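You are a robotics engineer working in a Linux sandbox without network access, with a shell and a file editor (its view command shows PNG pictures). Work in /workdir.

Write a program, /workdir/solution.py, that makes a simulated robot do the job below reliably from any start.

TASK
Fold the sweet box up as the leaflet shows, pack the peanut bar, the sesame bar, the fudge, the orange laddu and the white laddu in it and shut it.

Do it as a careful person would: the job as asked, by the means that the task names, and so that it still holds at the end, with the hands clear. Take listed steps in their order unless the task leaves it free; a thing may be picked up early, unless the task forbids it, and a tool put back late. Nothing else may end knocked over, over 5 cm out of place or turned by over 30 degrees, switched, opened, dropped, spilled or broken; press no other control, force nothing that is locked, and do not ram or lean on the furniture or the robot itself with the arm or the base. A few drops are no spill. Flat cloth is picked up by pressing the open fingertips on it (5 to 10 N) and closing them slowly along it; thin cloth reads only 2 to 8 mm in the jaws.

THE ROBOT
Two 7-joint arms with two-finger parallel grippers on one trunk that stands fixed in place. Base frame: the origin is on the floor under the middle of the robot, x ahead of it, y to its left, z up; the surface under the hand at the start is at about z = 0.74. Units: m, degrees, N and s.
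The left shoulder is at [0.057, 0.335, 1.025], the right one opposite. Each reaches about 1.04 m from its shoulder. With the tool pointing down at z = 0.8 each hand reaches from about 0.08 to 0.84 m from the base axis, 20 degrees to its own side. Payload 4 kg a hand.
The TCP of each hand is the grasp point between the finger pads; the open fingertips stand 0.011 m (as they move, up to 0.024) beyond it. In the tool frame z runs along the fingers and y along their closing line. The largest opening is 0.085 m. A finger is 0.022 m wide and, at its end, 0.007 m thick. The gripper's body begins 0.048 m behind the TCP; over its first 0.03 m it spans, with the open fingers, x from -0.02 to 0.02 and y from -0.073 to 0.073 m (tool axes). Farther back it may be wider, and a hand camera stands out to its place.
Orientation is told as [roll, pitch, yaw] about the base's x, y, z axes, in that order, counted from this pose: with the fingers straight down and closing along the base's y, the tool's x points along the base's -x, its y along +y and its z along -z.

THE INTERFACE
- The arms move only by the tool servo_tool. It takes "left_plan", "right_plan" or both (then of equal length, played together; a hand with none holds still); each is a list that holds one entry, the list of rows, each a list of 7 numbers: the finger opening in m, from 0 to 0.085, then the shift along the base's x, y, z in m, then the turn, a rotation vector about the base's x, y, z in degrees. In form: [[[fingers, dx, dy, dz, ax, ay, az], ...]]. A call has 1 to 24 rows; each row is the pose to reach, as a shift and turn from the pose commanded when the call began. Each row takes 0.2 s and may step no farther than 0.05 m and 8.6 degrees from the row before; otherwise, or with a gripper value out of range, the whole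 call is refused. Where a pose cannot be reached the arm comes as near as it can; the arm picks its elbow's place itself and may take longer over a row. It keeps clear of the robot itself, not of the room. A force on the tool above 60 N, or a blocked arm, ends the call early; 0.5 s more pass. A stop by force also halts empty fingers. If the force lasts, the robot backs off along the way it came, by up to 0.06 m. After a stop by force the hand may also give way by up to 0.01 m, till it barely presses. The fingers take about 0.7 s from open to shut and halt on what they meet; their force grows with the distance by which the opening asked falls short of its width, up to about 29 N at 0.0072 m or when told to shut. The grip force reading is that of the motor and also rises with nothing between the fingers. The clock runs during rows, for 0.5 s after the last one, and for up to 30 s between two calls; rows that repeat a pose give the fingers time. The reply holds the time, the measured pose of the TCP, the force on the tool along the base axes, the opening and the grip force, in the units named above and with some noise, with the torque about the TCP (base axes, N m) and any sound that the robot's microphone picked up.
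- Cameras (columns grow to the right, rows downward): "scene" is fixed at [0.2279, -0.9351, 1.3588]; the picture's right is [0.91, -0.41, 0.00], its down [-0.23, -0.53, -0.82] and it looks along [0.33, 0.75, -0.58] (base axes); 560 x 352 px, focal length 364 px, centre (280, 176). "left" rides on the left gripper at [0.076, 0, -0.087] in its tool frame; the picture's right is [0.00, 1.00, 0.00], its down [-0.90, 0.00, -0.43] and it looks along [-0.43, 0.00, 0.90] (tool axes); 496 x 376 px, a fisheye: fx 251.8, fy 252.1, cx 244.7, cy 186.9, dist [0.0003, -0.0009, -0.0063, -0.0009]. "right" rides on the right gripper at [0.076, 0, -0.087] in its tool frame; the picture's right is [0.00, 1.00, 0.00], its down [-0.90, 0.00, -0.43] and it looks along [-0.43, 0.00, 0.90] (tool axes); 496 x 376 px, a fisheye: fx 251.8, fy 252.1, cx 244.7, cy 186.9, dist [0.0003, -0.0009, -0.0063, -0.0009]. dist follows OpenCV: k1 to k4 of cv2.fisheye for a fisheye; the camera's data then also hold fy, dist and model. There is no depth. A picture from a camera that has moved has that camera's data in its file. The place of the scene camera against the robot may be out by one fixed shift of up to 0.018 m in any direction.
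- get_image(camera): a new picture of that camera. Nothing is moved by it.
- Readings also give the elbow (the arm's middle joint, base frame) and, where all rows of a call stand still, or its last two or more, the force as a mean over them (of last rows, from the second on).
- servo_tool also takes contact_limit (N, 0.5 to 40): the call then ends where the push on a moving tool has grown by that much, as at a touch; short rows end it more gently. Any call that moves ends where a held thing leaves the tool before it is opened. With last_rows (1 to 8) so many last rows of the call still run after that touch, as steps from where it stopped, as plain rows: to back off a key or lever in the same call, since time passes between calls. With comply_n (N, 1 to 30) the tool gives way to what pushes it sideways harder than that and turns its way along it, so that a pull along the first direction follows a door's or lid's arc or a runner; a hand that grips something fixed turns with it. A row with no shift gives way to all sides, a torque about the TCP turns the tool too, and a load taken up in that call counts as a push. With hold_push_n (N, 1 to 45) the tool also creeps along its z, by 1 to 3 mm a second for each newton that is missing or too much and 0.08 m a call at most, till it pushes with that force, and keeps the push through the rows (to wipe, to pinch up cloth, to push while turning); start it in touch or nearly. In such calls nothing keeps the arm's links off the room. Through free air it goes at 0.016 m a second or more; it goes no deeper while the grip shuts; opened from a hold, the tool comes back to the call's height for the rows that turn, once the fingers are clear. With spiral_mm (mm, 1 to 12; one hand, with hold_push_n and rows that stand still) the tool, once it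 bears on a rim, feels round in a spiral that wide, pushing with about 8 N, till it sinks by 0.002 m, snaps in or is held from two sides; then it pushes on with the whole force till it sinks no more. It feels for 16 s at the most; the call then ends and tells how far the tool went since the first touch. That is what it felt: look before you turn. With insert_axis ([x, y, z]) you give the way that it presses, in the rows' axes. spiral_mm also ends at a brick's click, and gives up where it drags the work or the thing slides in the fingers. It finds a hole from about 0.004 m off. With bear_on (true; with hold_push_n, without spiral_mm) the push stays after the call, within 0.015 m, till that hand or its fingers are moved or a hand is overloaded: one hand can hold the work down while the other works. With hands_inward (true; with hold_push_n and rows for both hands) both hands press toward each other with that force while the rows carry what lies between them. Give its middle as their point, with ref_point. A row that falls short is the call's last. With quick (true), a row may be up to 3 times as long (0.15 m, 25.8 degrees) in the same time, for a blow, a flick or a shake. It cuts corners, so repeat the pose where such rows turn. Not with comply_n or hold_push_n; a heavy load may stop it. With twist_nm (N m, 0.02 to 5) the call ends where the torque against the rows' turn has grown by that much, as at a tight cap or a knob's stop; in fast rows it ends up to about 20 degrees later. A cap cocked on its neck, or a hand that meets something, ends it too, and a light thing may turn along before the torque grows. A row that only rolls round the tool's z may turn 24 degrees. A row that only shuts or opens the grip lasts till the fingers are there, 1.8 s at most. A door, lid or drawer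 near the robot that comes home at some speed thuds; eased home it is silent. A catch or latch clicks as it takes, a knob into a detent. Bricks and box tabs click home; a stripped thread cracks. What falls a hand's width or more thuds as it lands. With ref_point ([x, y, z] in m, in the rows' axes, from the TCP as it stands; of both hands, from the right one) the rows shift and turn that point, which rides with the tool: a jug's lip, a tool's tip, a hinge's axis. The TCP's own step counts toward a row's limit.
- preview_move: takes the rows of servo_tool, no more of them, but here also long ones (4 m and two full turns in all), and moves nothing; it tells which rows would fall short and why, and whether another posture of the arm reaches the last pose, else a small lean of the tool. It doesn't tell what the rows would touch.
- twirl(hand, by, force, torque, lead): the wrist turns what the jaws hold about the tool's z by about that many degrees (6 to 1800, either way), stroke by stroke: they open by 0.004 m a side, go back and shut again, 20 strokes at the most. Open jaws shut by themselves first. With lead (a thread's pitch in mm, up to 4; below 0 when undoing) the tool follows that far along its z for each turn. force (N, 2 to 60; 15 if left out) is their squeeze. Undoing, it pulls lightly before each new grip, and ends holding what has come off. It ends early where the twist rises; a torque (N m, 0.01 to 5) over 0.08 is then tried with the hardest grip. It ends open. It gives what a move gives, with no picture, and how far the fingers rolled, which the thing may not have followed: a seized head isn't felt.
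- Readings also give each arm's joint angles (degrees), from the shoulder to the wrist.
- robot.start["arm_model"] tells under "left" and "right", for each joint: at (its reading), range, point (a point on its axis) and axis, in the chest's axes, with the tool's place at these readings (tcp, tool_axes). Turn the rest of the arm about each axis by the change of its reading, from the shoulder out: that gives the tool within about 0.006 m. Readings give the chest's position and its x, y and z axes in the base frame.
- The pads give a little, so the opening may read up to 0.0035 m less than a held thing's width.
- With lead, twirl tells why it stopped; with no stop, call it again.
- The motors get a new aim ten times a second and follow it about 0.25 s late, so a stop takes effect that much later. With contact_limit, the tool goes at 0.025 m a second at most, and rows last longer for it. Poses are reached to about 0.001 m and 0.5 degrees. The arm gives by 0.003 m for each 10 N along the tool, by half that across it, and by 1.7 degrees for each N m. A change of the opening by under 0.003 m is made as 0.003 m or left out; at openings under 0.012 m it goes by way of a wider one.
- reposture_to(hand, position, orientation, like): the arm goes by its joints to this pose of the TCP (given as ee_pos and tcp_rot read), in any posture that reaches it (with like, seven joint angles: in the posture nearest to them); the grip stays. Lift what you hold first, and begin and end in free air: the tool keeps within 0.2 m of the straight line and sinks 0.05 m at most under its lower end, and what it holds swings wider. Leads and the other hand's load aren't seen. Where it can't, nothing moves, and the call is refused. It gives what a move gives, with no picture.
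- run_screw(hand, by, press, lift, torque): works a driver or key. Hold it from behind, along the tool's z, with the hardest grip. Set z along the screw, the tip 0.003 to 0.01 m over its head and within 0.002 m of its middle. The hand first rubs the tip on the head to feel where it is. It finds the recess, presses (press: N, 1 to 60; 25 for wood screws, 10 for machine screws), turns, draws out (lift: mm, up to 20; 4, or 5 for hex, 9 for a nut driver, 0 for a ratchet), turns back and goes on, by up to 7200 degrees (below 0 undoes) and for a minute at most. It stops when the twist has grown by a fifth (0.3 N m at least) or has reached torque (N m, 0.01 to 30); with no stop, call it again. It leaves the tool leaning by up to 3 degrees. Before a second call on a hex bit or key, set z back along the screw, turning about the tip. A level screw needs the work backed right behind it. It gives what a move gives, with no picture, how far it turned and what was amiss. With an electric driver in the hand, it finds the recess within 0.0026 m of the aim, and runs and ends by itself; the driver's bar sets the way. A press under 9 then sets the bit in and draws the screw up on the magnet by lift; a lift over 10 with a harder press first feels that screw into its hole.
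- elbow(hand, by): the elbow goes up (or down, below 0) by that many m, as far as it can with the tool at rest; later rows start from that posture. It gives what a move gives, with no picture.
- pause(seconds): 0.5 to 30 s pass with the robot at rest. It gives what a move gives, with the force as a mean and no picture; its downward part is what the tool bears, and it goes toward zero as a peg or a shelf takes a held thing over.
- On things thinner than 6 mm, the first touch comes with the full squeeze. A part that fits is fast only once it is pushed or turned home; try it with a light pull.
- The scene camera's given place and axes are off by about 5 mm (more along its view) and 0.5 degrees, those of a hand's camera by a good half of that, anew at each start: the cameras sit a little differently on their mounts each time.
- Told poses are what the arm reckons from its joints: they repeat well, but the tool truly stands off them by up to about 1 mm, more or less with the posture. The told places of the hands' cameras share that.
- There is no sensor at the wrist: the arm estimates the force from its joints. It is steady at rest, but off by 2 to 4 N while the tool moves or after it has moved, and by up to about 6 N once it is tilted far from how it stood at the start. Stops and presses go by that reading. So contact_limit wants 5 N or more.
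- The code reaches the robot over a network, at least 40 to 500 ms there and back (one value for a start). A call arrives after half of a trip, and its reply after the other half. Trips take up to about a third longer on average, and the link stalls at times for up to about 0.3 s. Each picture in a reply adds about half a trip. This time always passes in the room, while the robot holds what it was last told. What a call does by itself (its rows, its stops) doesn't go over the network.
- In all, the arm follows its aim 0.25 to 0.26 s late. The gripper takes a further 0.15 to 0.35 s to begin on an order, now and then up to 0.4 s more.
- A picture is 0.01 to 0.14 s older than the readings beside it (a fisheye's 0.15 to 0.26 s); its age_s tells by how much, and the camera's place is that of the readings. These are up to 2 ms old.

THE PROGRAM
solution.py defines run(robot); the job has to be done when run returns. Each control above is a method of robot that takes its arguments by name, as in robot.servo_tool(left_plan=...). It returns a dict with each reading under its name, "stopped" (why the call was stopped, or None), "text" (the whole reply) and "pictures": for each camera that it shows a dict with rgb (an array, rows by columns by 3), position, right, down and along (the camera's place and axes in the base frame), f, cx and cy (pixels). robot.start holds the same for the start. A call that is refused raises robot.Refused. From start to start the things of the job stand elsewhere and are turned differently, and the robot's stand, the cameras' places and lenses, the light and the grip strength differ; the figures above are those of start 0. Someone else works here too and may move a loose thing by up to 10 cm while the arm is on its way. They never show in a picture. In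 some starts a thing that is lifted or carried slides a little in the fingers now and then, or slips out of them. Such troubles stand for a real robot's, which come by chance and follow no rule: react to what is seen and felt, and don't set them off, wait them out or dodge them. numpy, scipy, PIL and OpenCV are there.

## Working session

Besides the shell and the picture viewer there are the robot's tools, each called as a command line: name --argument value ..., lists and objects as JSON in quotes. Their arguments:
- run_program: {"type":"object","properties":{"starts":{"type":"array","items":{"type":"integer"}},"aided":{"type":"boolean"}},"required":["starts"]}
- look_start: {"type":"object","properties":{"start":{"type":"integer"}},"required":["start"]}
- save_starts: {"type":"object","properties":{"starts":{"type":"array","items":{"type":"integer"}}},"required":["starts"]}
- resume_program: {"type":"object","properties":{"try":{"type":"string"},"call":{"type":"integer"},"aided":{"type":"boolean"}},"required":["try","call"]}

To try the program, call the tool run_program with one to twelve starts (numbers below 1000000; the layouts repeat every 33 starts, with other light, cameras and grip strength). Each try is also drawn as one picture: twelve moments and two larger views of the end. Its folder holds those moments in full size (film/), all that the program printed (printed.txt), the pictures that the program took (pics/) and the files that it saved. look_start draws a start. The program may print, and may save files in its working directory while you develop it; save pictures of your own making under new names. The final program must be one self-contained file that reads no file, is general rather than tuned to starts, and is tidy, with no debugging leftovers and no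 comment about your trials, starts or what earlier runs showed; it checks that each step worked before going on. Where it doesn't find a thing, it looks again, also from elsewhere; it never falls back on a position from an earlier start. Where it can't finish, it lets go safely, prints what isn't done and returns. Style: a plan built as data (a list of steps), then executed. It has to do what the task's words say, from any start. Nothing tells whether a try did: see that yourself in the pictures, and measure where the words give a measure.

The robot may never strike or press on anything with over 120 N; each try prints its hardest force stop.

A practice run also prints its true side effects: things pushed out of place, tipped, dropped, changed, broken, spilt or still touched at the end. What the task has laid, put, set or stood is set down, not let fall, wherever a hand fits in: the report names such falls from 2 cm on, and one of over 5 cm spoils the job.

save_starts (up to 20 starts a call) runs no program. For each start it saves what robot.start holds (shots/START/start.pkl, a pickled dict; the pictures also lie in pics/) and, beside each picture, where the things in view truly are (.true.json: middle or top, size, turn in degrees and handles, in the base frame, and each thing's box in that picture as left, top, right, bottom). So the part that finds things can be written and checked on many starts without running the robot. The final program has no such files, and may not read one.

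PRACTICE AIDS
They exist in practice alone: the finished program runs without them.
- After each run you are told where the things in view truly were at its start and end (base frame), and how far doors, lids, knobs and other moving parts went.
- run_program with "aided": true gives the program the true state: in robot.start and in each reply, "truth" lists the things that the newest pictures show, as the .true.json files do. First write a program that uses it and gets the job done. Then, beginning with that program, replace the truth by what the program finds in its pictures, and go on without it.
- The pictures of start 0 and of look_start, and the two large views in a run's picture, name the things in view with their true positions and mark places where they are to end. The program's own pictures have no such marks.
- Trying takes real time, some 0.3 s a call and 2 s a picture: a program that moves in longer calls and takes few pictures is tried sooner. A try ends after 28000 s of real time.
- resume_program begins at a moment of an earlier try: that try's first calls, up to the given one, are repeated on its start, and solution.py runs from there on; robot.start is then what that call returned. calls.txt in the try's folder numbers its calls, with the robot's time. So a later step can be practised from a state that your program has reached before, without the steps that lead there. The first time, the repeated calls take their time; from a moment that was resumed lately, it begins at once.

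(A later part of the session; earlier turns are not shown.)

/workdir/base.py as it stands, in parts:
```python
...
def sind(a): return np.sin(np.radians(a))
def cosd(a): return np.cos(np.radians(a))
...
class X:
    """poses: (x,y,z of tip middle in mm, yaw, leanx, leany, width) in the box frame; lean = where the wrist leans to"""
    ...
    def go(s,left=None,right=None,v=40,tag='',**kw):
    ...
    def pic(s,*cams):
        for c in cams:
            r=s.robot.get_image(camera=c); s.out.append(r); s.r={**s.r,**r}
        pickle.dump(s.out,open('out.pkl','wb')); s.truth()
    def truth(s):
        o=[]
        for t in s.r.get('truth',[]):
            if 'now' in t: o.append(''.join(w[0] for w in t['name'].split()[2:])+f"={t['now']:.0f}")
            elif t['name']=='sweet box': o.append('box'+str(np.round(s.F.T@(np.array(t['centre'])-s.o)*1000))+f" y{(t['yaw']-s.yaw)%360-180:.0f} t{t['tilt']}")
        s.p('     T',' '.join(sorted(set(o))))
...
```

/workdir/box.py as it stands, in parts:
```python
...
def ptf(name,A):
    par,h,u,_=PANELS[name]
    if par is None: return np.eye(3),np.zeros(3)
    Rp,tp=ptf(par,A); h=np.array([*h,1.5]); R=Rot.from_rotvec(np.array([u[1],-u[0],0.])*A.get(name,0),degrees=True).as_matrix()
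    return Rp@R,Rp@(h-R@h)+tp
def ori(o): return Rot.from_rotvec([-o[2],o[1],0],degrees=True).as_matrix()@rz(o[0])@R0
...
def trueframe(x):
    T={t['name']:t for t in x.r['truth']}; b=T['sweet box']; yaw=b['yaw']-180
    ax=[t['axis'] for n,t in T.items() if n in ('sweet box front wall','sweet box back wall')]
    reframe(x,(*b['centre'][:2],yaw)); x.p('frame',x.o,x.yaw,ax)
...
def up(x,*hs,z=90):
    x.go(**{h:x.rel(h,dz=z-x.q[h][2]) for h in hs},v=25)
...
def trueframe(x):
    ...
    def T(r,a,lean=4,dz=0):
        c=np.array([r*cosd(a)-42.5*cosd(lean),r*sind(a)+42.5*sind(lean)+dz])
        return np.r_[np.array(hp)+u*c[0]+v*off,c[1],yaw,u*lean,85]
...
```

```bash
cd /workdir && cat box.py && cat mk.sh && cat e3.py && cat show.py && cat lib0.py && ls runs | tail -5
```

```text
# name: parent, hinge point (flat), outward direction, outline
def _m(P): return [(-x,y) for x,y in P]
def _f(P): return [(x,-y) for x,y in P]
def _s(P): return P+_m(P)[::-1]
_side=[(91.5,-93.3),(142.7,-93.3),(142.7,93.3),(91.5,93.3)]
_ear=[(94.5,93.3),(140.5,93.3),(140.5,133),(130,152.5),(94.5,152.5)]
_wing=[(86.8,-155),(96,-158),(106,-166),(117,-181),(128,-201),(128,-307),(86.8,-323)]
PANELS={'base':(None,(0,0),(1,0),_s([(91.5,-96.6),(91.5,96.6)])),
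 'side+':('base',(91.5,0),(1,0),_side),'side-':('base',(-91.5,0),(-1,0),_m(_side)),
 'fear+':('side+',(0,93.3),(0,1),_ear),'fear-':('side-',(0,93.3),(0,1),_m(_ear)),
 'bear+':('side+',(0,-93.3),(0,-1),_f(_ear)),'bear-':('side-',(0,-93.3),(0,-1),_f(_m(_ear))),
 'front':('base',(0,96.6),(0,1),_s([(92.5,96.6),(92.5,147.6)])),
 'top':('front',(0,147.6),(0,1),_s([(89,147.6),(89,154.3)])),
 'inner':('top',(0,154.3),(0,1),_s([(89,154.3),(86.5,202.5),(67,202.5),(64,205.5),(35,205.5),(32,202.5)])),
 'back':('base',(0,-96.6),(0,-1),_s([(90.5,-96.6),(90.5,-147.5)])),
 'lid':('back',(0,-147.5),(0,-1),_s([(86.8,-147.5),(86.8,-330.5)])),
 'wing+':('lid',(86.8,0),(1,0),_wing),'wing-':('lid',(-86.8,0),(-1,0),_m(_wing)),
 'flap':('lid',(0,-330.5),(0,-1),_s([(81,-330.5),(69,-372.5)]))}
def ptf(name,A):
    par,h,u,_=PANELS[name]
    if par is None: return np.eye(3),np.zeros(3)
    Rp,tp=ptf(par,A); h=np.array([*h,1.5]); R=Rot.from_rotvec(np.array([u[1],-u[0],0.])*A.get(name,0),degrees=True).as_matrix()
    return Rp@R,Rp@(h-R@h)+tp
def ori(o): return Rot.from_rotvec([-o[2],o[1],0],degrees=True).as_matrix()@rz(o[0])@R0
def inpoly(P,pts):
    import cv2
    c=np.array(P,np.float32); return np.array([cv2.pointPolygonTest(c,(float(a),float(b)),False)>=0 for a,b in pts[:,:2]])
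def touch(name,A,xy,o,w=0,gap=0):
    """tip pose with the fingers against the outer face of a panel, tip over the flat point xy"""
    R,t=ptf(name,A); G=ori(o)
    pts=np.array([(a,s*(w/2+b),-c) for a in (-11,0,11) for b in (0,6.5) for s in (-1,1) for c in np.arange(0,38,1.)])@(R.T@G).T+[*xy,0]
    m=inpoly(PANELS[name][3],pts); d=pts[m,2].max()
    return np.r_[R@[*xy,-d-gap]+t,o,w]
def paddle(name,L,a,off,yaw,lean=0,depth=9,push=0,w=85,half=11):
    """open hand, narrow finger faces against a panel whose parent lies flat"""
    _,h,u,_=PANELS[name]; u=np.array(u,float); v=np.abs(u[::-1])
    if a<90-lean: c=np.array([L*cosd(a)+1.5*sind(a)-depth*sind(lean),1.5+L*sind(a)-1.5*cosd(a)-depth*cosd(lean)])
    else: c=np.array([(L-depth)*cosd(a)+1.5*sind(a),1.5+(L-depth)*sind(a)-1.5*cosd(a)])
    c+=[half*cosd(lean)-push,-half*sind(lean)]
    return np.r_[np.array(h)+u*c[0]+v*off,c[1],yaw,u*lean,w]
def twofinger(name,L,off,yaw,pa,za,pb,zb,w=85):
    """finger a lies toward +X/+Y of the hinge; p = push past the flat edge"""
    _,h,u,_=PANELS[name]; u=np.array(u,float); v=np.abs(u[::-1])
    turn=np.degrees(np.arctan2(pa-pb,w+7))*(u[0]*v[1]-u[1]*v[0])
    return np.r_[np.array(h)+u*(L+11-(pa+pb)/2)+v*off,(za+zb)/2,yaw+turn,-v*np.degrees(np.arctan2(za-zb,w+7)),w]
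def reframe(x,frame):
    x.o=np.array([frame[0],frame[1],0.74]); x.yaw=(frame[2]+180)%360-180; x.F=rz(x.yaw)
    for h in HANDS: x.q[h]=x.toq(h,*x.cmd[h],x.q[h][6])
def trueframe(x):
    T={t['name']:t for t in x.r['truth']}; b=T['sweet box']; yaw=b['yaw']-180
    ax=[t['axis'] for n,t in T.items() if n in ('sweet box front wall','sweet box back wall')]
    reframe(x,(*b['centre'][:2],yaw)); x.p('frame',x.o,x.yaw,ax)
LH=(112,-12,30)
def hold(x,h,xy,o,F,w=0,lat=(0,0)):
    z=3+11*sind(np.hypot(o[1],o[2]))
    x.go(**{h:[[*xy,max(x.q[h][2],75),*o,w],[*xy,z+8,*o,w]]})
    x.go(**{h:[*xy,z-F/1.5,*o,w]},v=8,tag='hold'); x.force(h,(*lat,F),n=2)
def up(x,*hs,z=90):
    x.go(**{h:x.rel(h,dz=z-x.q[h][2]) for h in hs},v=25)
def earpath(sx,sy,angs,o,r=40,z=26,side=70):
    """closed finger sweeping round an ear's hinge"""
    hx=91.5+36/np.tan(np.radians(side)); out=[]
    for a,gap in angs:
        n=np.array([sx*cosd(a),sy*sind(a),0]); G=ori(o); half=11*abs(G[:,0]@n)+6.5*abs(G[:,1]@n)+1.5+gap
        p=np.array([sx*(hx-r*sind(a)),sy*(93.3+r*cosd(a)),36])+n*half+G[:,2]*(36-z)
        out.append(np.r_[p,o,0])
    return out
def roll(psi,gap,r=39,o=(180,0,0)):
    H=np.array([96.6-6.7*sind(psi/2),52.5+6.7*cosd(psi/2)]); d=np.array([-sind(psi),cosd(psi)]); n=np.array([cosd(psi),sind(psi)])
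    c=H+1.5*n+(r*d+[6.5,0] if psi<90 else (r-6.5)*d)
    w=np.clip(98.1+gap-c[0],0,85) if psi>=90 else 60
    return np.r_[0,c[0]+w/2,c[1],o,w]
def crease(x,h,name,L,off,yaw,goal,depth=9,w=85,e0=14):
    _,hp,u,_=PANELS[name]; u=np.array(u,float)
    q0=paddle(name,L,goal,off,yaw,depth=depth,w=w); n=np.r_[-u*sind(goal),cosd(goal)]; e=0
    for _ in range(4):
        m=x.toq(h,*x.meas(h),w); err=(q0[:3]-m[:3])@n
        if err<2: break
        e=min(e+(err*2.5 if e else e0),26); x.go(**{h:q0+np.r_[n*e,0,0,0,0]},v=6,tag='crease'); x.truth()
def frontup(x):
    Q=lambda *a:twofinger('front',108.5,0,270,*a)
    x.go(left=[Q(-8,100,-16,100),Q(-8,8,-16,8)])
    x.go(left=[Q(-5,-1,-13,-1),Q(7,0.5,-2,0.5)],v=4,tag='push')
    x.go(left=[Q(8,16,-2,0),Q(-1,16,8,1),Q(-1,6,8,6),Q(6,7,6,7)],v=3,tag='swap'); x.truth()
    P=lambda a,**k:paddle('front',109,a,0,270,lean=np.interp(a,(40,85),(32,0)),depth=np.interp(a,(14,40),(14,20)),**k)
    x.go(left=P(14,push=2),v=12,tag='lean'); x.truth()
    x.go(left=[P(a) for a in range(20,51,10)],v=12,tag='50'); x.truth()
    x.go(left=[P(a) for a in range(60,91,10)],v=12,tag='90'); x.truth()
    x.go(left=[P(60),P(40)+[0,30,10,0,0,-20,0],[0,235,70,180,0,0,60]],v=25,tag='back')
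def lift(x,h,name,L,off,yaw,w,goal,p=12):
    Q=lambda *a:twofinger(name,L-0.5,off,yaw,*a,w=w)
    x.go(**{h:[Q(-8,100,-16,100),Q(-8,8,-16,8)]})
    x.go(**{h:[Q(-5,-1,-13,-1),Q(p,0.5,0,0.5)]},v=4,tag='push')
    x.go(**{h:[Q(p,10,0,0),Q(2,10,p,1),Q(2,5,p,5),Q(p-2,6,p-2,6)]},v=3,tag='swap'); x.truth()
    P=lambda a,**k:paddle(name,L,a,off,yaw,w=w,**k)
    x.go(**{h:[P(a,push=np.interp(a,(20,40,70),(p-4,5,1))) for a in list(range(25,goal,15))+[goal]]},v=10,tag='arc'); x.truth()
    return P
def trueframe(x):
    K={'front wall':(0,96.6),'back wall':(0,-96.6),'left side':(91.5,0),'right side':(-91.5,0)}
    if abs(x.ang('back wall') or 0)<3: K.update({'lid':(0,-147.5),'lid flap':(0,-330.5)})
    A=[];B=[]
    for t in x.r['truth']:
        if t['name']=='sweet box': A.append((0,0)); B.append(t['centre'][:2])
        elif t['name'][10:] in K: A.append(K[t['name'][10:]]); B.append(t['pivot'][:2])
    a=np.array(A)@[1,1j]/1000; b=np.array(B)@[1,1j]; r=np.sum((b-b.mean())*np.conj(a-a.mean())); r/=abs(r); o=b.mean()-r*a.mean()
    reframe(x,(o.real,o.imag,np.degrees(np.angle(r)))); x.p('frame',np.round(x.o[:2],4),round(x.yaw,1),len(A))
def lift2(x,h,name,L,off,yaw,w,goal,g,xy0,xy1,o,H=28):
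    Q=lambda *a:twofinger(name,L,off,yaw,*a,w=w)
    hold(x,g,xy0,o,12)
    x.go(**{h:Q(-8,100,-14,100)}); x.pic('scene'); trueframe(x)
    x.go(**{h:Q(-8,8,-14,8)})
    x.go(**{h:[Q(-5,-2,-11,-1),Q(6,-2,-2,-1)]},v=4,tag='push')
    g0=x.q[g].copy(); g1=g0+[0,0,2.5,0,0,0,0]
    x.go(**{h:Q(7,18,-1,-1),g:g1},v=3,tag='lift'); x.truth()
    x.go(**{h:[Q(1,18,8,0),Q(0,3,8,3),Q(10,4,10,4)]},v=3,tag='swap'); x.truth()
    g2=g1.copy(); g2[:2]+=np.subtract(xy1,xy0); g3=g2-[0,0,2.5+(H-12)/1.4,0,0,0,0]
    P=lambda a,**k:paddle(name,L,a,off,yaw,w=w,depth=np.interp(a,(30,70),(14,9)),**k)
    x.go(**{h:[Q(11,4,11,4),P(25,push=8)],g:[g2,g3]},v=8,tag='press'); x.truth()
    x.go(**{h:[P(a,push=np.interp(a,(25,40,70),(8,5,1))) for a in list(range(35,goal,15))+[goal]]},v=10,tag='arc'); x.truth()
    return P
def pad(name,L,a,off,yaw,lean=4,depth=2.5,push=0,w=85):
    """pad face of the outer finger against a panel's edge"""
    q=paddle(name,L,a,off,yaw,lean,depth,push,w,half=-w/2)
    return q
def lift3(x,h,name,L,off,yaw,goal,p=8):
    def P(a,**k):
        k.setdefault('push',np.interp(a,(0,20,50,80),(p,p,5,0)))
        return pad(name,L,a,off,yaw,lean=np.interp(a,(0,30,60,90),(4,8,8,0)),depth=np.interp(a,(0,40,80),(1.5,3,9)),**k)
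    q=P(0,push=-8)
    x.go(**{h:[q+[0,0,90,0,0,0,0],q+[0,0,8,0,0,0,0]]})
    x.go(**{h:[P(0,push=-5),P(0)]},v=4,tag='push')
    for A in ((5,10,15),(20,30,40),(50,60,70,80,90)):
        x.go(**{h:[P(a) for a in A]},v=8,tag=str(A[-1])); x.truth()
    x.go(**{h:[P(a) for a in list(range(100,goal,15))+[goal]]},v=10,tag='arc'); x.truth()
    return P
def lift4(x,h,name,L,off,yaw,goal,p=12):
    _,hp,u,_=PANELS[name]; u=np.array(u,float); v=np.abs(u[::-1])
    def T(r,a,lean=4,dz=0):
        c=np.array([r*cosd(a)-42.5*cosd(lean),r*sind(a)+42.5*sind(lean)+dz])
        return np.r_[np.array(hp)+u*c[0]+v*off,c[1],yaw,u*lean,85]
    x.go(**{h:[T(L+10,0,dz=90),T(L+10,0,dz=8)]})
    x.go(**{h:[T(L+6,0,dz=-.5),T(L-p,0,dz=-.5)]},v=4,tag='push')
    for _ in range(2):
        e=16-x.f(h)[:2]@u
        if e>2: p=min(p+e/1.0,22); x.go(**{h:T(L-p,0,dz=-.5)},v=4,tag='push')
    sh=L-42.5-(x.toq(h,*x.meas(h),85)[:2]-hp)@u; x.p('shift',sh); U=np.r_[u,0,0,0,0,0]
    E=lambda a:T(L,a,dz=-.4*(p-sh)*sind(a))-U*(sh+(p-sh)*np.interp(a,(20,60),(1,.6)))
    x.go(**{h:[E(a) for a in range(10,61,10)]},v=6,tag='60'); x.truth()
    x.go(**{h:[E(45),E(30),T(L+8,25),T(L+8,0,dz=1)]},v=8,tag='rest'); x.truth(); trueframe(x)
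    def P(a,**k):
        k.setdefault('push',np.interp(a,(18,30,50,80),(3,8,5,0)))
        return pad(name,L,a,off,yaw,lean=np.interp(a,(60,90),(10,0)),depth=np.interp(a,(50,90),(L*.3,9)),**k)
    x.go(**{h:[T(L-2,0,10,1)]+[P(a) for a in range(18,91,12)]},v=8,tag='90'); x.truth()
    x.go(**{h:[P(a) for a in list(range(100,goal,15))+[goal]]},v=10,tag='arc'); x.truth()
    return P
def lidpad(b,lean,yaw=-270,w=70,r=234,depth=18):
    return paddle('back',r,b,0,yaw,lean,depth,0,w)
def flappinch(b,l,f,w,yaw=-180,depth=20):
    R,t=ptf('flap',{'back':b,'lid':l,'flap':f})
    return np.r_[R@[0,-372.5+depth,1.5]+t,yaw,0,b+l+f-90,w]
#!/bin/bash
cat base.py box.py "$@" > solution.py; python3 -m py_compile solution.py
def run(robot):
    x=X(robot); LL=(120,-18,32)
    hold(x,'left',(20,-200),LL,28,lat=(6,0)); trueframe(x)
    P=lift4(x,'right','wing-',41.2,-270,-270,170)
    x.go(right=x.rel('right',dz=-8),v=4,tag='crease'); x.truth()
    x.go(right=[P(a) for a in range(150,60,-20)],v=15,tag='back'); x.truth(); up(x,'left','right',z=110)
    hold(x,'left',(0,10),(90,0,35),15); x.pic('scene'); trueframe(x)
    o=(-180,0,-10)
    for sx in (-1,1):
        p=earpath(sx,-1,[(a,0) for a in range(45,181,15)],o,side=90)
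        x.go(right=[p[0]+[0,0,60,0,0,0,0],p[0]])
        x.go(right=p[1:],v=13,tag='ear'); x.truth()
        x.go(right=p[-2:0:-2]+[p[1]+[0,0,60,0,0,0,0]],v=25,tag='back'); x.truth()
    F=flappinch
    x.go(right=[F(0,0,60,50,depth=-70),F(0,0,60,40,depth=16)]+[F(0,0,60,0,depth=18)]*2,tag='pinch'); x.truth()
    x.go(right=[F(b,0,np.interp(b,(0,90),(60,40)),0,depth=18) for b in range(6,91,6)],v=25,tag='90'); x.pic('scene')
    x.go(right=[F(b,0,45,0,depth=18) for b in range(84,44,-6)],v=25,tag='45')
    x.go(right=[F(48,0,45,40,depth=18)]*4+[F(48,0,45,40,depth=-30)],tag='free'); x.pic('scene')
import sys,glob,cv2,numpy as np
# show.py run(or -) pattern-or-indices scale cols [crop x0 y0 x1 y1]
r=sorted(glob.glob('runs/*'))[-1] if sys.argv[1]=='-' else glob.glob(f'runs/{sys.argv[1]}*')[0]
fs=[f for f in sorted(glob.glob(r+'/pics/*.png')) if '/000_' not in f]
sel=sys.argv[2]
if sel=='all': pass
elif sel[0].isalpha(): fs=[f for f in fs if sel in f.split('/')[-1]]
elif ':' in sel: fs=eval(f'fs[{sel}]')
else: fs=[fs[int(i)] for i in sel.split(',')]
s=float(sys.argv[3]); c=int(sys.argv[4])
ims=[]
for f in fs:
    im=cv2.imread(f)
    if len(sys.argv)>5:
        x0,y0,x1,y1=map(int,sys.argv[5:9]); im=im[y0:y1,x0:x1]
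    im=cv2.resize(im,None,fx=s,fy=s,interpolation=cv2.INTER_CUBIC if s>1 else cv2.INTER_AREA); cv2.putText(im,f.split('/')[-1][:-4],(3,14),0,0.5,(0,0,255),1); ims.append(im)
H=max(i.shape[0] for i in ims); W=max(i.shape[1] for i in ims)
M=np.zeros((H*((len(ims)+c-1)//c),W*c,3),np.uint8)
for k,i in enumerate(ims): M[k//c*H:k//c*H+i.shape[0],k%c*W:k%c*W+i.shape[1]]=i
cv2.imwrite('tmp/m.png',M)
import numpy as np, cv2, pickle
from scipy.spatial.transform import Rotation as Rot, Slerp
R0=np.diag([-1.,1,-1])
def ray(p,uv):
    uv=np.atleast_2d(np.array(uv,float))
    x=(uv[:,0]-p['cx'])/p['f']; y=(uv[:,1]-p['cy'])/p.get('fy',p['f'])
    if p.get('model')=='fisheye':
        rd=np.hypot(x,y)+1e-12; th=rd.copy(); k=p['dist']
        for _ in range(8): th=rd/(1+k[0]*th**2+k[1]*th**4+k[2]*th**6+k[3]*th**8)
        d=np.c_[x/rd*np.sin(th),y/rd*np.sin(th),np.cos(th)]
    else: d=np.c_[x,y,np.ones_like(x)]
    d=d@np.array([p['right'],p['down'],p['along']])
    return d/np.linalg.norm(d,axis=1,keepdims=True)
def onplane(p,uv,z):
    d=ray(p,uv); o=np.array(p['position']); return o+d*((z-o[2])/d[:,2])[:,None]
def proj(p,X):
    X=np.array(X,float); c=(X-np.array(p['position']))@np.array([p['right'],p['down'],p['along']]).T
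    if p.get('model')=='fisheye':
        r=np.hypot(c[...,0],c[...,1])+1e-12; th=np.arctan2(r,c[...,2]); k=p['dist']
        s=th*(1+k[0]*th**2+k[1]*th**4+k[2]*th**6+k[3]*th**8)/r
    else: s=1/c[...,2]
    return np.stack([c[...,0]*s*p['f']+p['cx'],c[...,1]*s*p.get('fy',p['f'])+p['cy']],-1)
023_start0
024_start0
025_start0
026_start0
027_start0
```

```bash
cd /workdir && ls runs/027_start0 runs/027_start0/film runs/027_start0/pics && python3 -c "
import json
d=json.load(open('shots/0/pics/000_scene.true.json'))
for t in d['things']: print(t)
"; tail -12 runs/027_start0/log.txt
```

```text
runs/027_start0:
calls.txt
film
film.png
log.txt
out.pkl
pics
printed.txt
solution.py

runs/027_start0/film:
00_303s.png
01_303s.png
02_303s.png
03_320s.png
04_334s.png
05_334s.png
06_353s.png
07_353s.png
08_360s.png
09_365s.png
10_365s.png
11_366s.png

runs/027_start0/pics:
224_scene.json
224_scene.png
244_scene.json
244_scene.png
255_scene.json
255_scene.png
258_scene.json
258_scene.png
{'name': 'sweet box', 'centre': [0.576, -0.261, 0.741], 'size': [0.183, 0.193, 0.003], 'yaw': -168.0, 'tilt': 0, 'foot_top_z': [0.74, 0.743], 'box': [251, 168, 349, 231]}
{'name': 'peanut bar', 'centre': [0.748, 0.195, 0.75], 'size': [0.04, 0.09, 0.02], 'yaw': -121.0, 'tilt': 0, 'foot_top_z': [0.74, 0.759], 'box': [274, 108, 299, 119]}
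{'name': 'sweet box inside', 'top': [0.576, -0.262, 0.743], 'size': [0.156, 0.156], 'yaw': -168.0}
{'name': 'sesame bar', 'centre': [0.549, 0.277, 0.75], 'size': [0.04, 0.09, 0.02], 'yaw': 161.0, 'tilt': 0, 'foot_top_z': [0.74, 0.759], 'box': [223, 106, 235, 122]}
{'name': 'fudge', 'centre': [0.521, 0.137, 0.751], 'size': [0.044, 0.044, 0.022], 'yaw': 123.0, 'tilt': 0, 'foot_top_z': [0.74, 0.762], 'box': [224, 125, 242, 138]}
{'name': 'orange laddu', 'centre': [0.523, 0.026, 0.756], 'size': [0.041, 0.041, 0.033], 'yaw': -5.0, 'tilt': 0, 'foot_top_z': [0.74, 0.773], 'box': [238, 140, 251, 152]}
{'name': 'white laddu', 'centre': [0.687, 0.113, 0.756], 'size': [0.041, 0.041, 0.033], 'yaw': 163.0, 'tilt': 0, 'foot_top_z': [0.74, 0.773], 'box': [275, 119, 286, 130]}
{'name': 'sweet box front wall', 'centre': [0.551, -0.141, 0.741], 'moves': 'turns', 'axis': [0.98, 0.2, 0.0], 'pivot': [0.556, -0.166, 0.741], 'now': -0.0, 'shut_open': [90.0, 0.0], 'box': [241, 161, 303, 191]}
{'name': 'sweet box right front ear', 'centre': [0.437, -0.165, 0.741], 'handles': [[0.436, -0.142, 0.741]], 'moves': 'turns', 'axis': [0.98, 0.2, 0.0], 'pivot': [0.442, -0.194, 0.741], 'now': -0.0, 'shut_open': [90.0, 0.0], 'box': [228, 181, 250, 197]}
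{'name': 'sweet box wall top', 'centre': [0.545, -0.113, 0.741], 'moves': 'turns', 'axis': [0.98, 0.2, 0.0], 'pivot': [0.546, -0.116, 0.741], 'now': -0.0, 'shut_open': [90.0, 0.0], 'box': [241, 160, 292, 181]}
{'name': 'sweet box right side', 'centre': [0.461, -0.285, 0.741], 'moves': 'turns', 'axis': [-0.2, 0.98, 0.0], 'pivot': [0.487, -0.279, 0.741], 'now': 0.0, 'shut_open': [90.0, 0.0], 'box': [235, 191, 293, 240]}
{'name': 'sweet box inner wall', 'centre': [0.539, -0.085, 0.741], 'handles': [[0.536, -0.068, 0.741]], 'moves': 'turns', 'axis': [0.98, 0.2, 0.0], 'pivot': [0.545, -0.11, 0.741], 'now': 0.0, 'shut_open': [90.0, 0.0], 'box': [233, 153, 290, 180]}
{'name': 'sweet box left front ear', 'centre': [0.666, -0.117, 0.741], 'handles': [[0.651, -0.097, 0.741]], 'moves': 'turns', 'axis': [0.98, 0.2, 0.0], 'pivot': [0.672, -0.145, 0.741], 'now': -0.0, 'shut_open': [90.0, 0.0], 'box': [293, 156, 317, 169]}
{'name': 'sweet box left side', 'centre': [0.691, -0.237, 0.741], 'moves': 'turns', 'axis': [0.2, -0.98, 0.0], 'pivot': [0.666, -0.242, 0.741], 'now': 0.0, 'shut_open': [90.0, 0.0], 'box': [305, 164, 362, 202]}
{'name': 'sweet box back wall', 'centre': [0.601, -0.38, 0.741], 'moves': 'turns', 'axis': [-0.98, -0.2, 0.0], 'pivot': [0.596, -0.355, 0.741], 'now': -0.0, 'shut_open': [90.0, 0.0], 'box': [294, 203, 364, 244]}
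{'name': 'sweet box right back ear', 'centre': [0.486, -0.404, 0.741], 'handles': [[0.495, -0.424, 0.741]], 'moves': 'turns', 'axis': [-0.98, -0.2, 0.0], 'pivot': [0.48, -0.376, 0.741], 'now': 0.0, 'shut_open': [90.0, 0.0], 'box': [276, 231, 307, 253]}
 t=344 fl(-3 2 16) R 73.6 -129.4 27.0 |-180 0 -10 w0.0 fr(1 -1 1)
ear t=347 fl(-1 1 14) R 76.4 -51.7 26.5 |-180 1 -10 w0.0 fr(-5 -3 1)
     T box[ 2. -0.  1.] y1 t0 bw=0 fw=90 iw=95 l=-0 lbe=172 lfe=90 llw=88 ls=89 rbe=89 rfe=90 rs=89 wt=84
back t=349 fl(-1 1 14) R 62.5 -122.3 86.7 |-180 0 -10 w0.0 fr(0 0 -1)
     T box[ 2. -0.  1.] y1 t0 bw=0 fw=90 iw=95 l=-0 lbe=89 lfe=90 llw=88 ls=89 rbe=89 rfe=90 rs=89 wt=84
pinch t=353 fl(-0 -1 12) R -0.6 -342.7 22.7 |-180 0 -30 w3.2 fr(1 1 -1)
     T box[ 2. -0.  1.] y1 t0 fw=90 iw=95 l=0 lbe=89 lf=60 lfe=90 ls=89 rbe=89 rfe=90 rlw=89 rs=89 wt=84
90 t=360 fl(1 -2 12) R -1.5 -81.3 253.6 |-180 0 40 w3.2 fr(-3 -3 -2)
     T box[ 3. -1.  2.] y1 t0 bw=83 fw=90 iw=95 l=9 lbe=89 lf=38 lfe=90 ls=89 rbe=89 rfe=90 rs=89 wt=84
45 t=363 fl(-0 -1 13) R -0.2 -252.2 199.7 |-180 0 3 w3.2 fr(1 -4 1)
free t=365 fl(-0 -1 12) R -0.3 -249.5 247.7 |-180 0 3 w40.0 fr(-0 -1 -0)
     T box[ 2. -0.  1.] y1 t0 bw=22 fw=90 iw=95 lbe=89 lfe=90 ls=89 rbe=89 rfe=90 rs=89 wt=84
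```

View /workdir/start0/pics/000_scene.png

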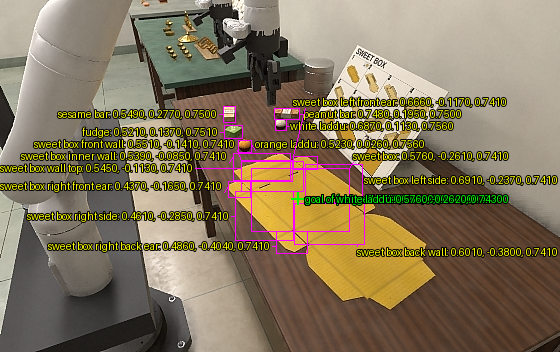

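```bash
cd /workdir && python3 show.py 027 -2: 2 2 140 0 440 300; cat shots/0/pics/000_right.true.json | python3 -c "
import json,sys
d=json.load(sys.stdin)
for t in d['things']:
  if 'lid' in t['name']: print(t)
"; python3 - <<'E'
import json,glob
seen=set()
for f in sorted(glob.glob('/workdir/shots/*/pics/*.true.json')):
    for t in json.load(open(f))['things']:
        if 'lid' in t['name'] and t['name'] not in seen:
            seen.add(t['name']); print(f,t)
E
```

```text
/workdir/shots/11/pics/000_left.true.json {'name': 'sweet box lid', 'centre': [0.48, -0.393, 0.741], 'moves': 'turns', 'axis': [-0.84, 0.55, 0.0], 'pivot': [0.53, -0.316, 0.741], 'now': 0.0, 'shut_open': [90.0, 0.0], 'box': [-25, 82, 27, 187]}
/workdir/shots/11/pics/000_left.true.json {'name': 'sweet box left lid wing', 'centre': [0.568, -0.455, 0.741], 'handles': [[0.574, -0.472, 0.741]], 'moves': 'turns', 'axis': [-0.55, -0.84, 0.0], 'pivot': [0.553, -0.441, 0.741], 'now': 0.0, 'shut_open': [90.0, 0.0], 'box': [-20, 152, 13, 191]}
/workdir/shots/11/pics/000_left.true.json {'name': 'sweet box right lid wing', 'centre': [0.388, -0.338, 0.741], 'handles': [[0.369, -0.339, 0.741]], 'moves': 'turns', 'axis': [0.55, 0.84, 0.0], 'pivot': [0.407, -0.346, 0.741], 'now': 0.0, 'shut_open': [90.0, 0.0], 'box': [-21, 70, 29, 138]}
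/workdir/shots/11/pics/000_left.true.json {'name': 'sweet box lid flap', 'centre': [0.418, -0.487, 0.741], 'handles': [[0.411, -0.499, 0.741]], 'moves': 'turns', 'axis': [-0.84, 0.55, 0.0], 'pivot': [0.43, -0.47, 0.741], 'now': 0.0, 'shut_open': [90.0, 0.0], 'box': [-31, 94, -11, 157]}
```

View /workdir/tmp/m.png

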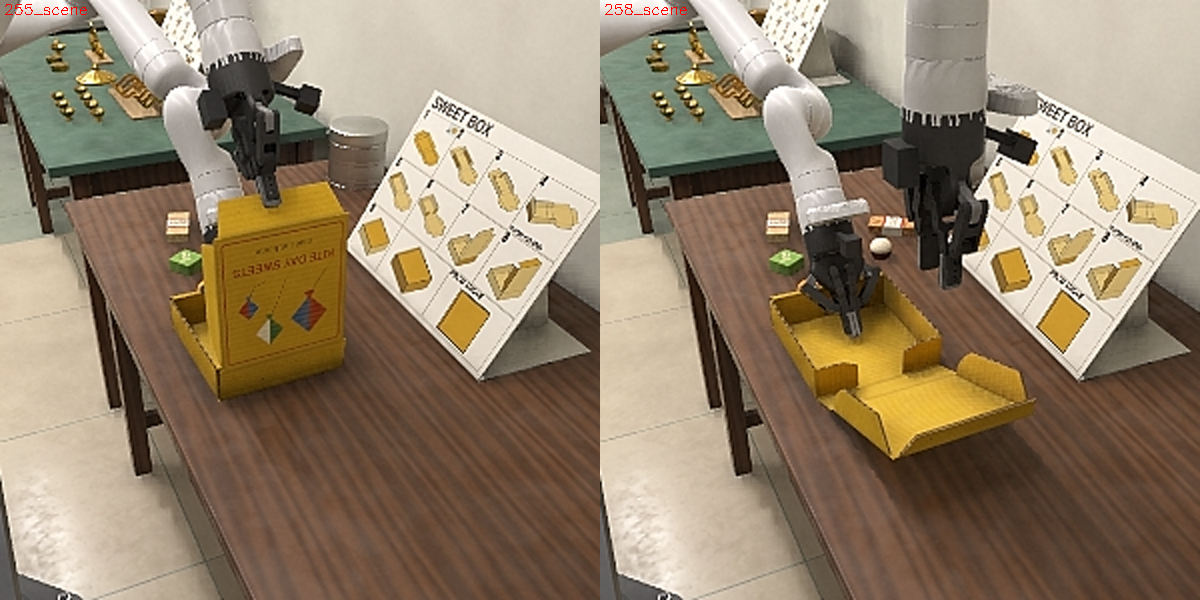

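```bash
cd /workdir && cat >> box.py <<'E'
def onlid(b,l,r,lam,w,gap=0,yaw=-180):
    """front finger's tip on the lid's outer face, r from the lid hinge; wrist leans to -Y by lam"""
    R,t=ptf('lid',{'back':b,'lid':l}); p=R@[0,-147.5-r,-gap]+t; e=np.array([0,cosd(lam),sind(lam)])
    c=w/2+(6.5 if e@R[:,2]>0 else 0)
    return np.r_[p-e*c,yaw,0,-lam,w]
def straddle(al,zb=35,push=0,down=0,yaw=-180):
    lam=al+np.degrees(np.arcsin(((52.4-zb)*cosd(al)+1.5-1.5*sind(al)-down)/85))
    return np.r_[0,-98.1+push+42.5*cosd(lam),zb+42.5*sind(lam),yaw,0,-lam,85]
def onflap(al,f,r,o,w=30,gap=0):
    R,t=ptf('flap',{'back':90,'lid':90-al,'flap':f}); p=R@[0,-330.5-r,-gap]+t; ex=ori(o)[:,0]
    return np.r_[p-ex*11*np.clip(5*(ex@R[:,2]),-1,1),o,w]
E
cat > e3.py <<'E'
def run(robot):
    x=X(robot); trueframe(x); x.q['left'][2]-=8
    x.go(left=x.q['left'].copy())
    q=onlid(22,0,165,60,0,gap=18)
    x.go(right=[[0,-400,240,-180,0,-30,0],q+[0,-70,20,0,0,0,0],q],tag='under'); x.pic('scene')
    x.go(right=[onlid(b,0,np.interp(b,(40,90),(165,140)),np.interp(b,(40,90),(60,55)),0,gap=np.interp(b,(22,45),(10,0))) for b in range(24,91,6)],v=25,tag='90'); x.pic('scene')
    x.go(right=[onlid(90,l,140,55,0) for l in (8,16,24,30)],v=25,tag='l30'); x.pic('scene')
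    x.go(right=[onlid(90,l,140,55,0) for l in (20,10,0)],v=25,tag='l0'); x.truth()
    o=(90,0,45)
    x.go(left=[[0,10,75,90,0,35,0],[0,115,85,*o,60],[0,108,32,*o,60]],v=25,tag='stop'); x.pic('scene','left')
    x.go(right=[onlid(90,l,np.interp(l,(0,40),(140,85)),55,np.interp(l,(0,25),(0,85))) for l in range(5,41,5)],v=15,tag='l40'); x.pic('scene','left')
    x.go(right=[straddle(a) for a in (45,40,35,30,25)],v=10,tag='a25'); x.pic('scene','left')
E
./mk.sh e3.py
```

```text
(no output)
```

resume_program --try "027_start0" --call 211 --aided true

```text
start 0: the program ran to its end; ended at 384 s after 17 calls; force stops 0; side effects: wj box lid is still touched; picture: runs/028_start0/film.png
truly, at the start (base frame, m): sweet box middle [0.576, -0.261, 0.741], turned -168.0 degrees; peanut bar middle [0.748, 0.195, 0.75], turned -121.0 degrees; sweet box inside top [0.576, -0.262, 0.743], turned -168.0 degrees; sesame bar middle [0.549, 0.277, 0.75], turned 161.0 degrees; fudge middle [0.521, 0.137, 0.751], turned 123.0 degrees; orange laddu middle [0.523, 0.026, 0.756], turned -5.0 degrees; white laddu middle [0.687, 0.113, 0.756], turned 163.0 degrees; sweet box front wall middle [0.551, -0.141, 0.741], turned to -0.0 degrees (shut 90.0, open 0.0); sweet box right front ear middle [0.437, -0.165, 0.741], turned to -0.0 degrees (shut 90.0, open 0.0); sweet box wall top middle [0.545, -0.113, 0.741], turned to -0.0 degrees (shut 90.0, open 0.0); sweet box right side middle [0.461, -0.285, 0.741], turned to 0.0 degrees (shut 90.0, open 0.0); sweet box inner wall middle [0.539, -0.085, 0.741], turned to 0.0 degrees (shut 90.0, open 0.0); sweet box left front ear middle [0.666, -0.117, 0.741], turned to -0.0 degrees (shut 90.0, open 0.0); sweet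 box left side middle [0.691, -0.237, 0.741], turned to 0.0 degrees (shut 90.0, open 0.0); sweet box back wall middle [0.601, -0.38, 0.741], turned to -0.0 degrees (shut 90.0, open 0.0); sweet box right back ear middle [0.486, -0.404, 0.741], turned to 0.0 degrees (shut 90.0, open 0.0)
truly, at the end (base frame, m): sweet box middle [0.533, -0.022, 0.742], turned -179.0 degrees; peanut bar middle [0.748, 0.195, 0.75], turned -121.0 degrees; sweet box inside top [0.533, -0.023, 0.743], turned -179.0 degrees; sesame bar middle [0.549, 0.277, 0.75], turned 161.0 degrees; white laddu middle [0.687, 0.113, 0.756], turned 163.0 degrees; sweet box inner wall middle [0.531, 0.068, 0.768], turned to 94.7 degrees (shut 90.0, open 0.0); sweet box wall top middle [0.531, 0.072, 0.793], turned to 84.4 degrees (shut 90.0, open 0.0); sweet box lid middle [0.537, -0.156, 0.878], turned to 13.9 degrees (shut 90.0, open 0.0); sweet box back wall middle [0.536, -0.129, 0.765], turned to 65.4 degrees (shut 90.0, open 0.0); sweet box right side middle [0.441, -0.024, 0.767], turned to 88.9 degrees (shut 90.0, open 0.0); sweet box left side middle [0.625, -0.019, 0.767], turned to 88.9 degrees (shut 90.0, open 0.0); sweet box left back ear middle [0.599, -0.114, 0.768], turned to 88.5 degrees (shut 90.0, open 0.0); sweet box right back ear middle [0.472, -0.117, 0.768], turned to 88.5 degrees (shut 90.0, open 0.0); sweet box left lid wing middle [0.624, -0.135, 0.886], turned to 88.3 degrees (shut 90.0, open 0.0); sweet box right lid wing middle [0.449, -0.139, 0.886], turned to 89.1 degrees (shut 90.0, open 0.0); sweet box lid flap middle [0.537, -0.161, 0.986], turned to 45.4 degrees (shut 90.0, open 0.0)
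truly, parts that move: sweet box front wall turns from 90 (shut) to 0 (open) degrees: -0 at the start, -0 to 89.5 on the way, 89.5 at the end; sweet box right front ear turns from 90 (shut) to 0 (open) degrees: -0 at the start, -0 to 89.6 on the way, 89.6 at the end; sweet box wall top turns from 90 (shut) to 0 (open) degrees: -0 at the start, -0 to 84.4 on the way, 84.4 at the end; sweet box right side turns from 90 (shut) to 0 (open) degrees: 0 at the start, 0 to 88.9 on the way, 88.9 at the end; sweet box inner wall turns from 90 (shut) to 0 (open) degrees: 0 at the start, 0 to 95.1 on the way, 94.7 at the end; sweet box left front ear turns from 90 (shut) to 0 (open) degrees: -0 at the start, -0 to 89.6 on the way, 89.6 at the end; sweet box left side turns from 90 (shut) to 0 (open) degrees: 0 at the start, 0 to 89.2 on the way, 88.9 at the end; sweet box back wall turns from 90 (shut) to 0 (open) degrees: -0 at the start, -0 to 90.5 on the way, 65.4 at the end
```

```bash
cd /workdir && ./lg; python3 show.py - all 0.9 3
```

```text
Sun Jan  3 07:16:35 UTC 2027
## /workdir/runs/028_start0
frame [ 0.5378 -0.1254] 1.1 5
 t=366 L 6.6 9.0 8.8 |90 0 36 w0.0 fl(-3 3 24) fr(0 -1 0)
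under t=369 fl(-3 3 24) R 0.0 -306.8 58.5 |-180 0 -60 w0.0 fr(0 4 -1)
     T box[0. 0. 1.] y0 t0 fw=90 iw=95 l=-1 lbe=89 lf=45 lfe=90 llw=88 ls=89 rfe=90 rlw=89 rs=89 wt=84
90 t=373 fl(-3 3 24) R -0.4 -101.3 186.7 |-180 0 -55 w0.0 fr(1 2 -1)
     T box[0. 0. 1.] y0 t0 bw=84 fw=90 iw=95 l=8 lf=45 lfe=90 llw=88 ls=89 rfe=90 rlw=89 rs=89 wt=84
l30 t=374 fl(-3 3 24) R -0.5 -31.5 168.7 |-180 0 -55 w0.0 fr(3 2 0)
     T box[0. 0. 1.] y0 t0 bw=90 fw=90 iw=95 l=29 lf=45 lfe=90 llw=88 ls=89 rfe=90 rlw=89 rs=89 wt=84
l0 t=376 fl(-3 3 25) R 0.1 -102.2 186.6 |-180 0 -55 w0.0 fr(2 3 -1)
     T box[0. 0. 1.] y0 t0 bw=76 fw=90 iw=95 l=18 lf=45 lfe=90 llw=88 ls=89 rfe=90 rlw=89 rs=89 wt=84
stop t=379 L -3.8 109.0 24.9 |90 1 44 w60.8 fl(-2 0 5) fr(2 4 -1)
     T box[-3. 70.  2.] y0 t0 fw=89 iw=95 l=14 lf=45 lfe=90 llw=88 ls=89 rfe=90 rlw=89 rs=89 wt=84
l40 t=382 fl(-2 0 4) R 0.1 -67.3 82.9 |-180 0 -56 w85.1 fr(0 2 0)
     T box[-3. 71.  2.] y1 t0 bw=75 fw=89 iw=95 l=15 lbe=88 lfe=90 ls=89 rbe=88 rfe=90 rs=89 wt=84
a25 t=384 fl(-1 1 1) R 0.8 -64.5 60.0 |-180 0 -37 w85.1 fr(1 1 0)
     T box[ -3. 103.   2.] y0 t0 bw=65 iw=95 l=14 lbe=88 lfe=90 llw=88 ls=89 rbe=88 rfe=90 rs=89 wt=84
```

View /workdir/tmp/m.png

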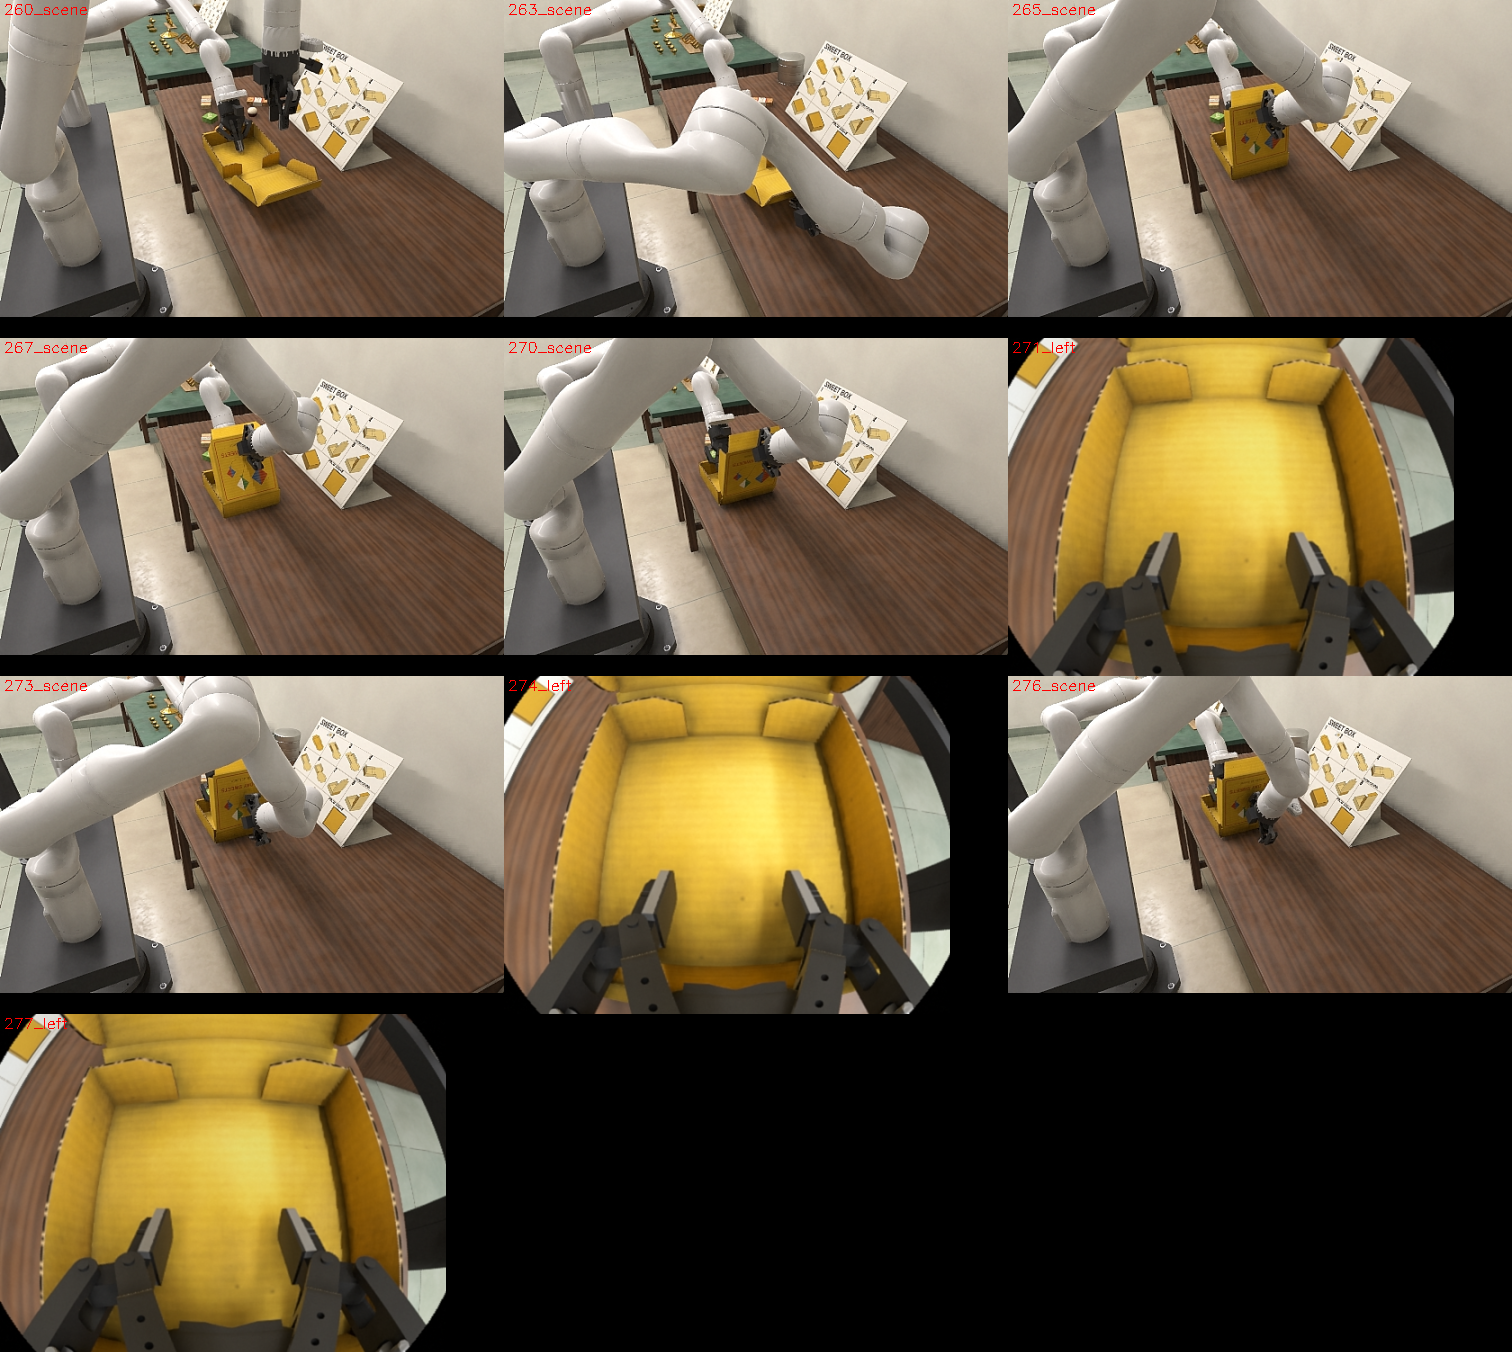

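```bash
cd /workdir
cat > e3.py <<'E'
SW=[('peanut',(0.748,0.195),-121,40,7,(27,-33),90),('sesame',(0.549,0.277),161,40,7,(-27,-33),90),('fudge',(0.521,0.137),123,44,7,(0,48),90),('orange',(0.523,0.026),0,41,11,(-54,43),180),('white',(0.687,0.113),60,41,11,(54,43),180)]
def run(robot):
    x=X(robot); trueframe(x); up(x,'left'); x.pic('scene'); trueframe(x)
    x.go(right=[0,-400,240,-180,0,-30,0],left=[0,60,110,90,0,0,70])
    for n,xy,yaw,w,z,slot,syaw in SW:
        p=(x.F.T@(np.r_[xy,.74]-x.o)*1000)[:2]; y=(yaw+90-x.yaw-syaw+90)%180-90+syaw
        x.go(left=[[*p,80,y,0,0,w+22],[*p,z,y,0,0,w+22]],tag=n)
        x.go(left=[[*p,z,y,0,0,w-1]]*3,tag='grip'); x.p(x.r['left_gripper_force']); x.pic('left')
        x.go(left=[[*p,75,y,0,0,w-1],[*slot,75,syaw,0,0,w-1]],tag='carry')
        x.go(left=[*slot,z+3.5,syaw,0,0,w-1],v=20,tag='down')
        x.go(left=[[*slot,z+3.5,syaw,0,0,w+7]]*3+[[*slot,80,syaw,0,0,w+7]],tag='free')
    o=(90,0,45); x.pic('scene','left'); trueframe(x)
    x.go(left=[[0,115,85,*o,60],[0,108,40,*o,60]],v=25,tag='stop')
    q=onlid(22,0,165,60,0,gap=18)
    x.go(right=[q+[0,-70,20,0,0,0,0],q],tag='under')
    x.go(right=[onlid(b,0,np.interp(b,(40,90),(165,140)),np.interp(b,(40,90),(60,55)),0,gap=np.interp(b,(22,45),(10,0))) for b in range(24,91,6)],v=25,tag='90'); x.pic('scene')
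    x.go(right=[onlid(90,l,140,55,0) for l in (8,16,24,30)],v=25,tag='l30'); x.pic('scene')
    x.go(right=[onlid(90,l,np.interp(l,(30,40),(140,85)),55,np.interp(l,(30,35),(0,85))) for l in range(31,41,1)],v=15,tag='l40'); x.pic('scene','left')
    x.go(right=[straddle(a) for a in (45,40,35)],v=10,tag='a35'); x.pic('scene','left')
E
./mk.sh e3.py
```

```text
(no output)
```

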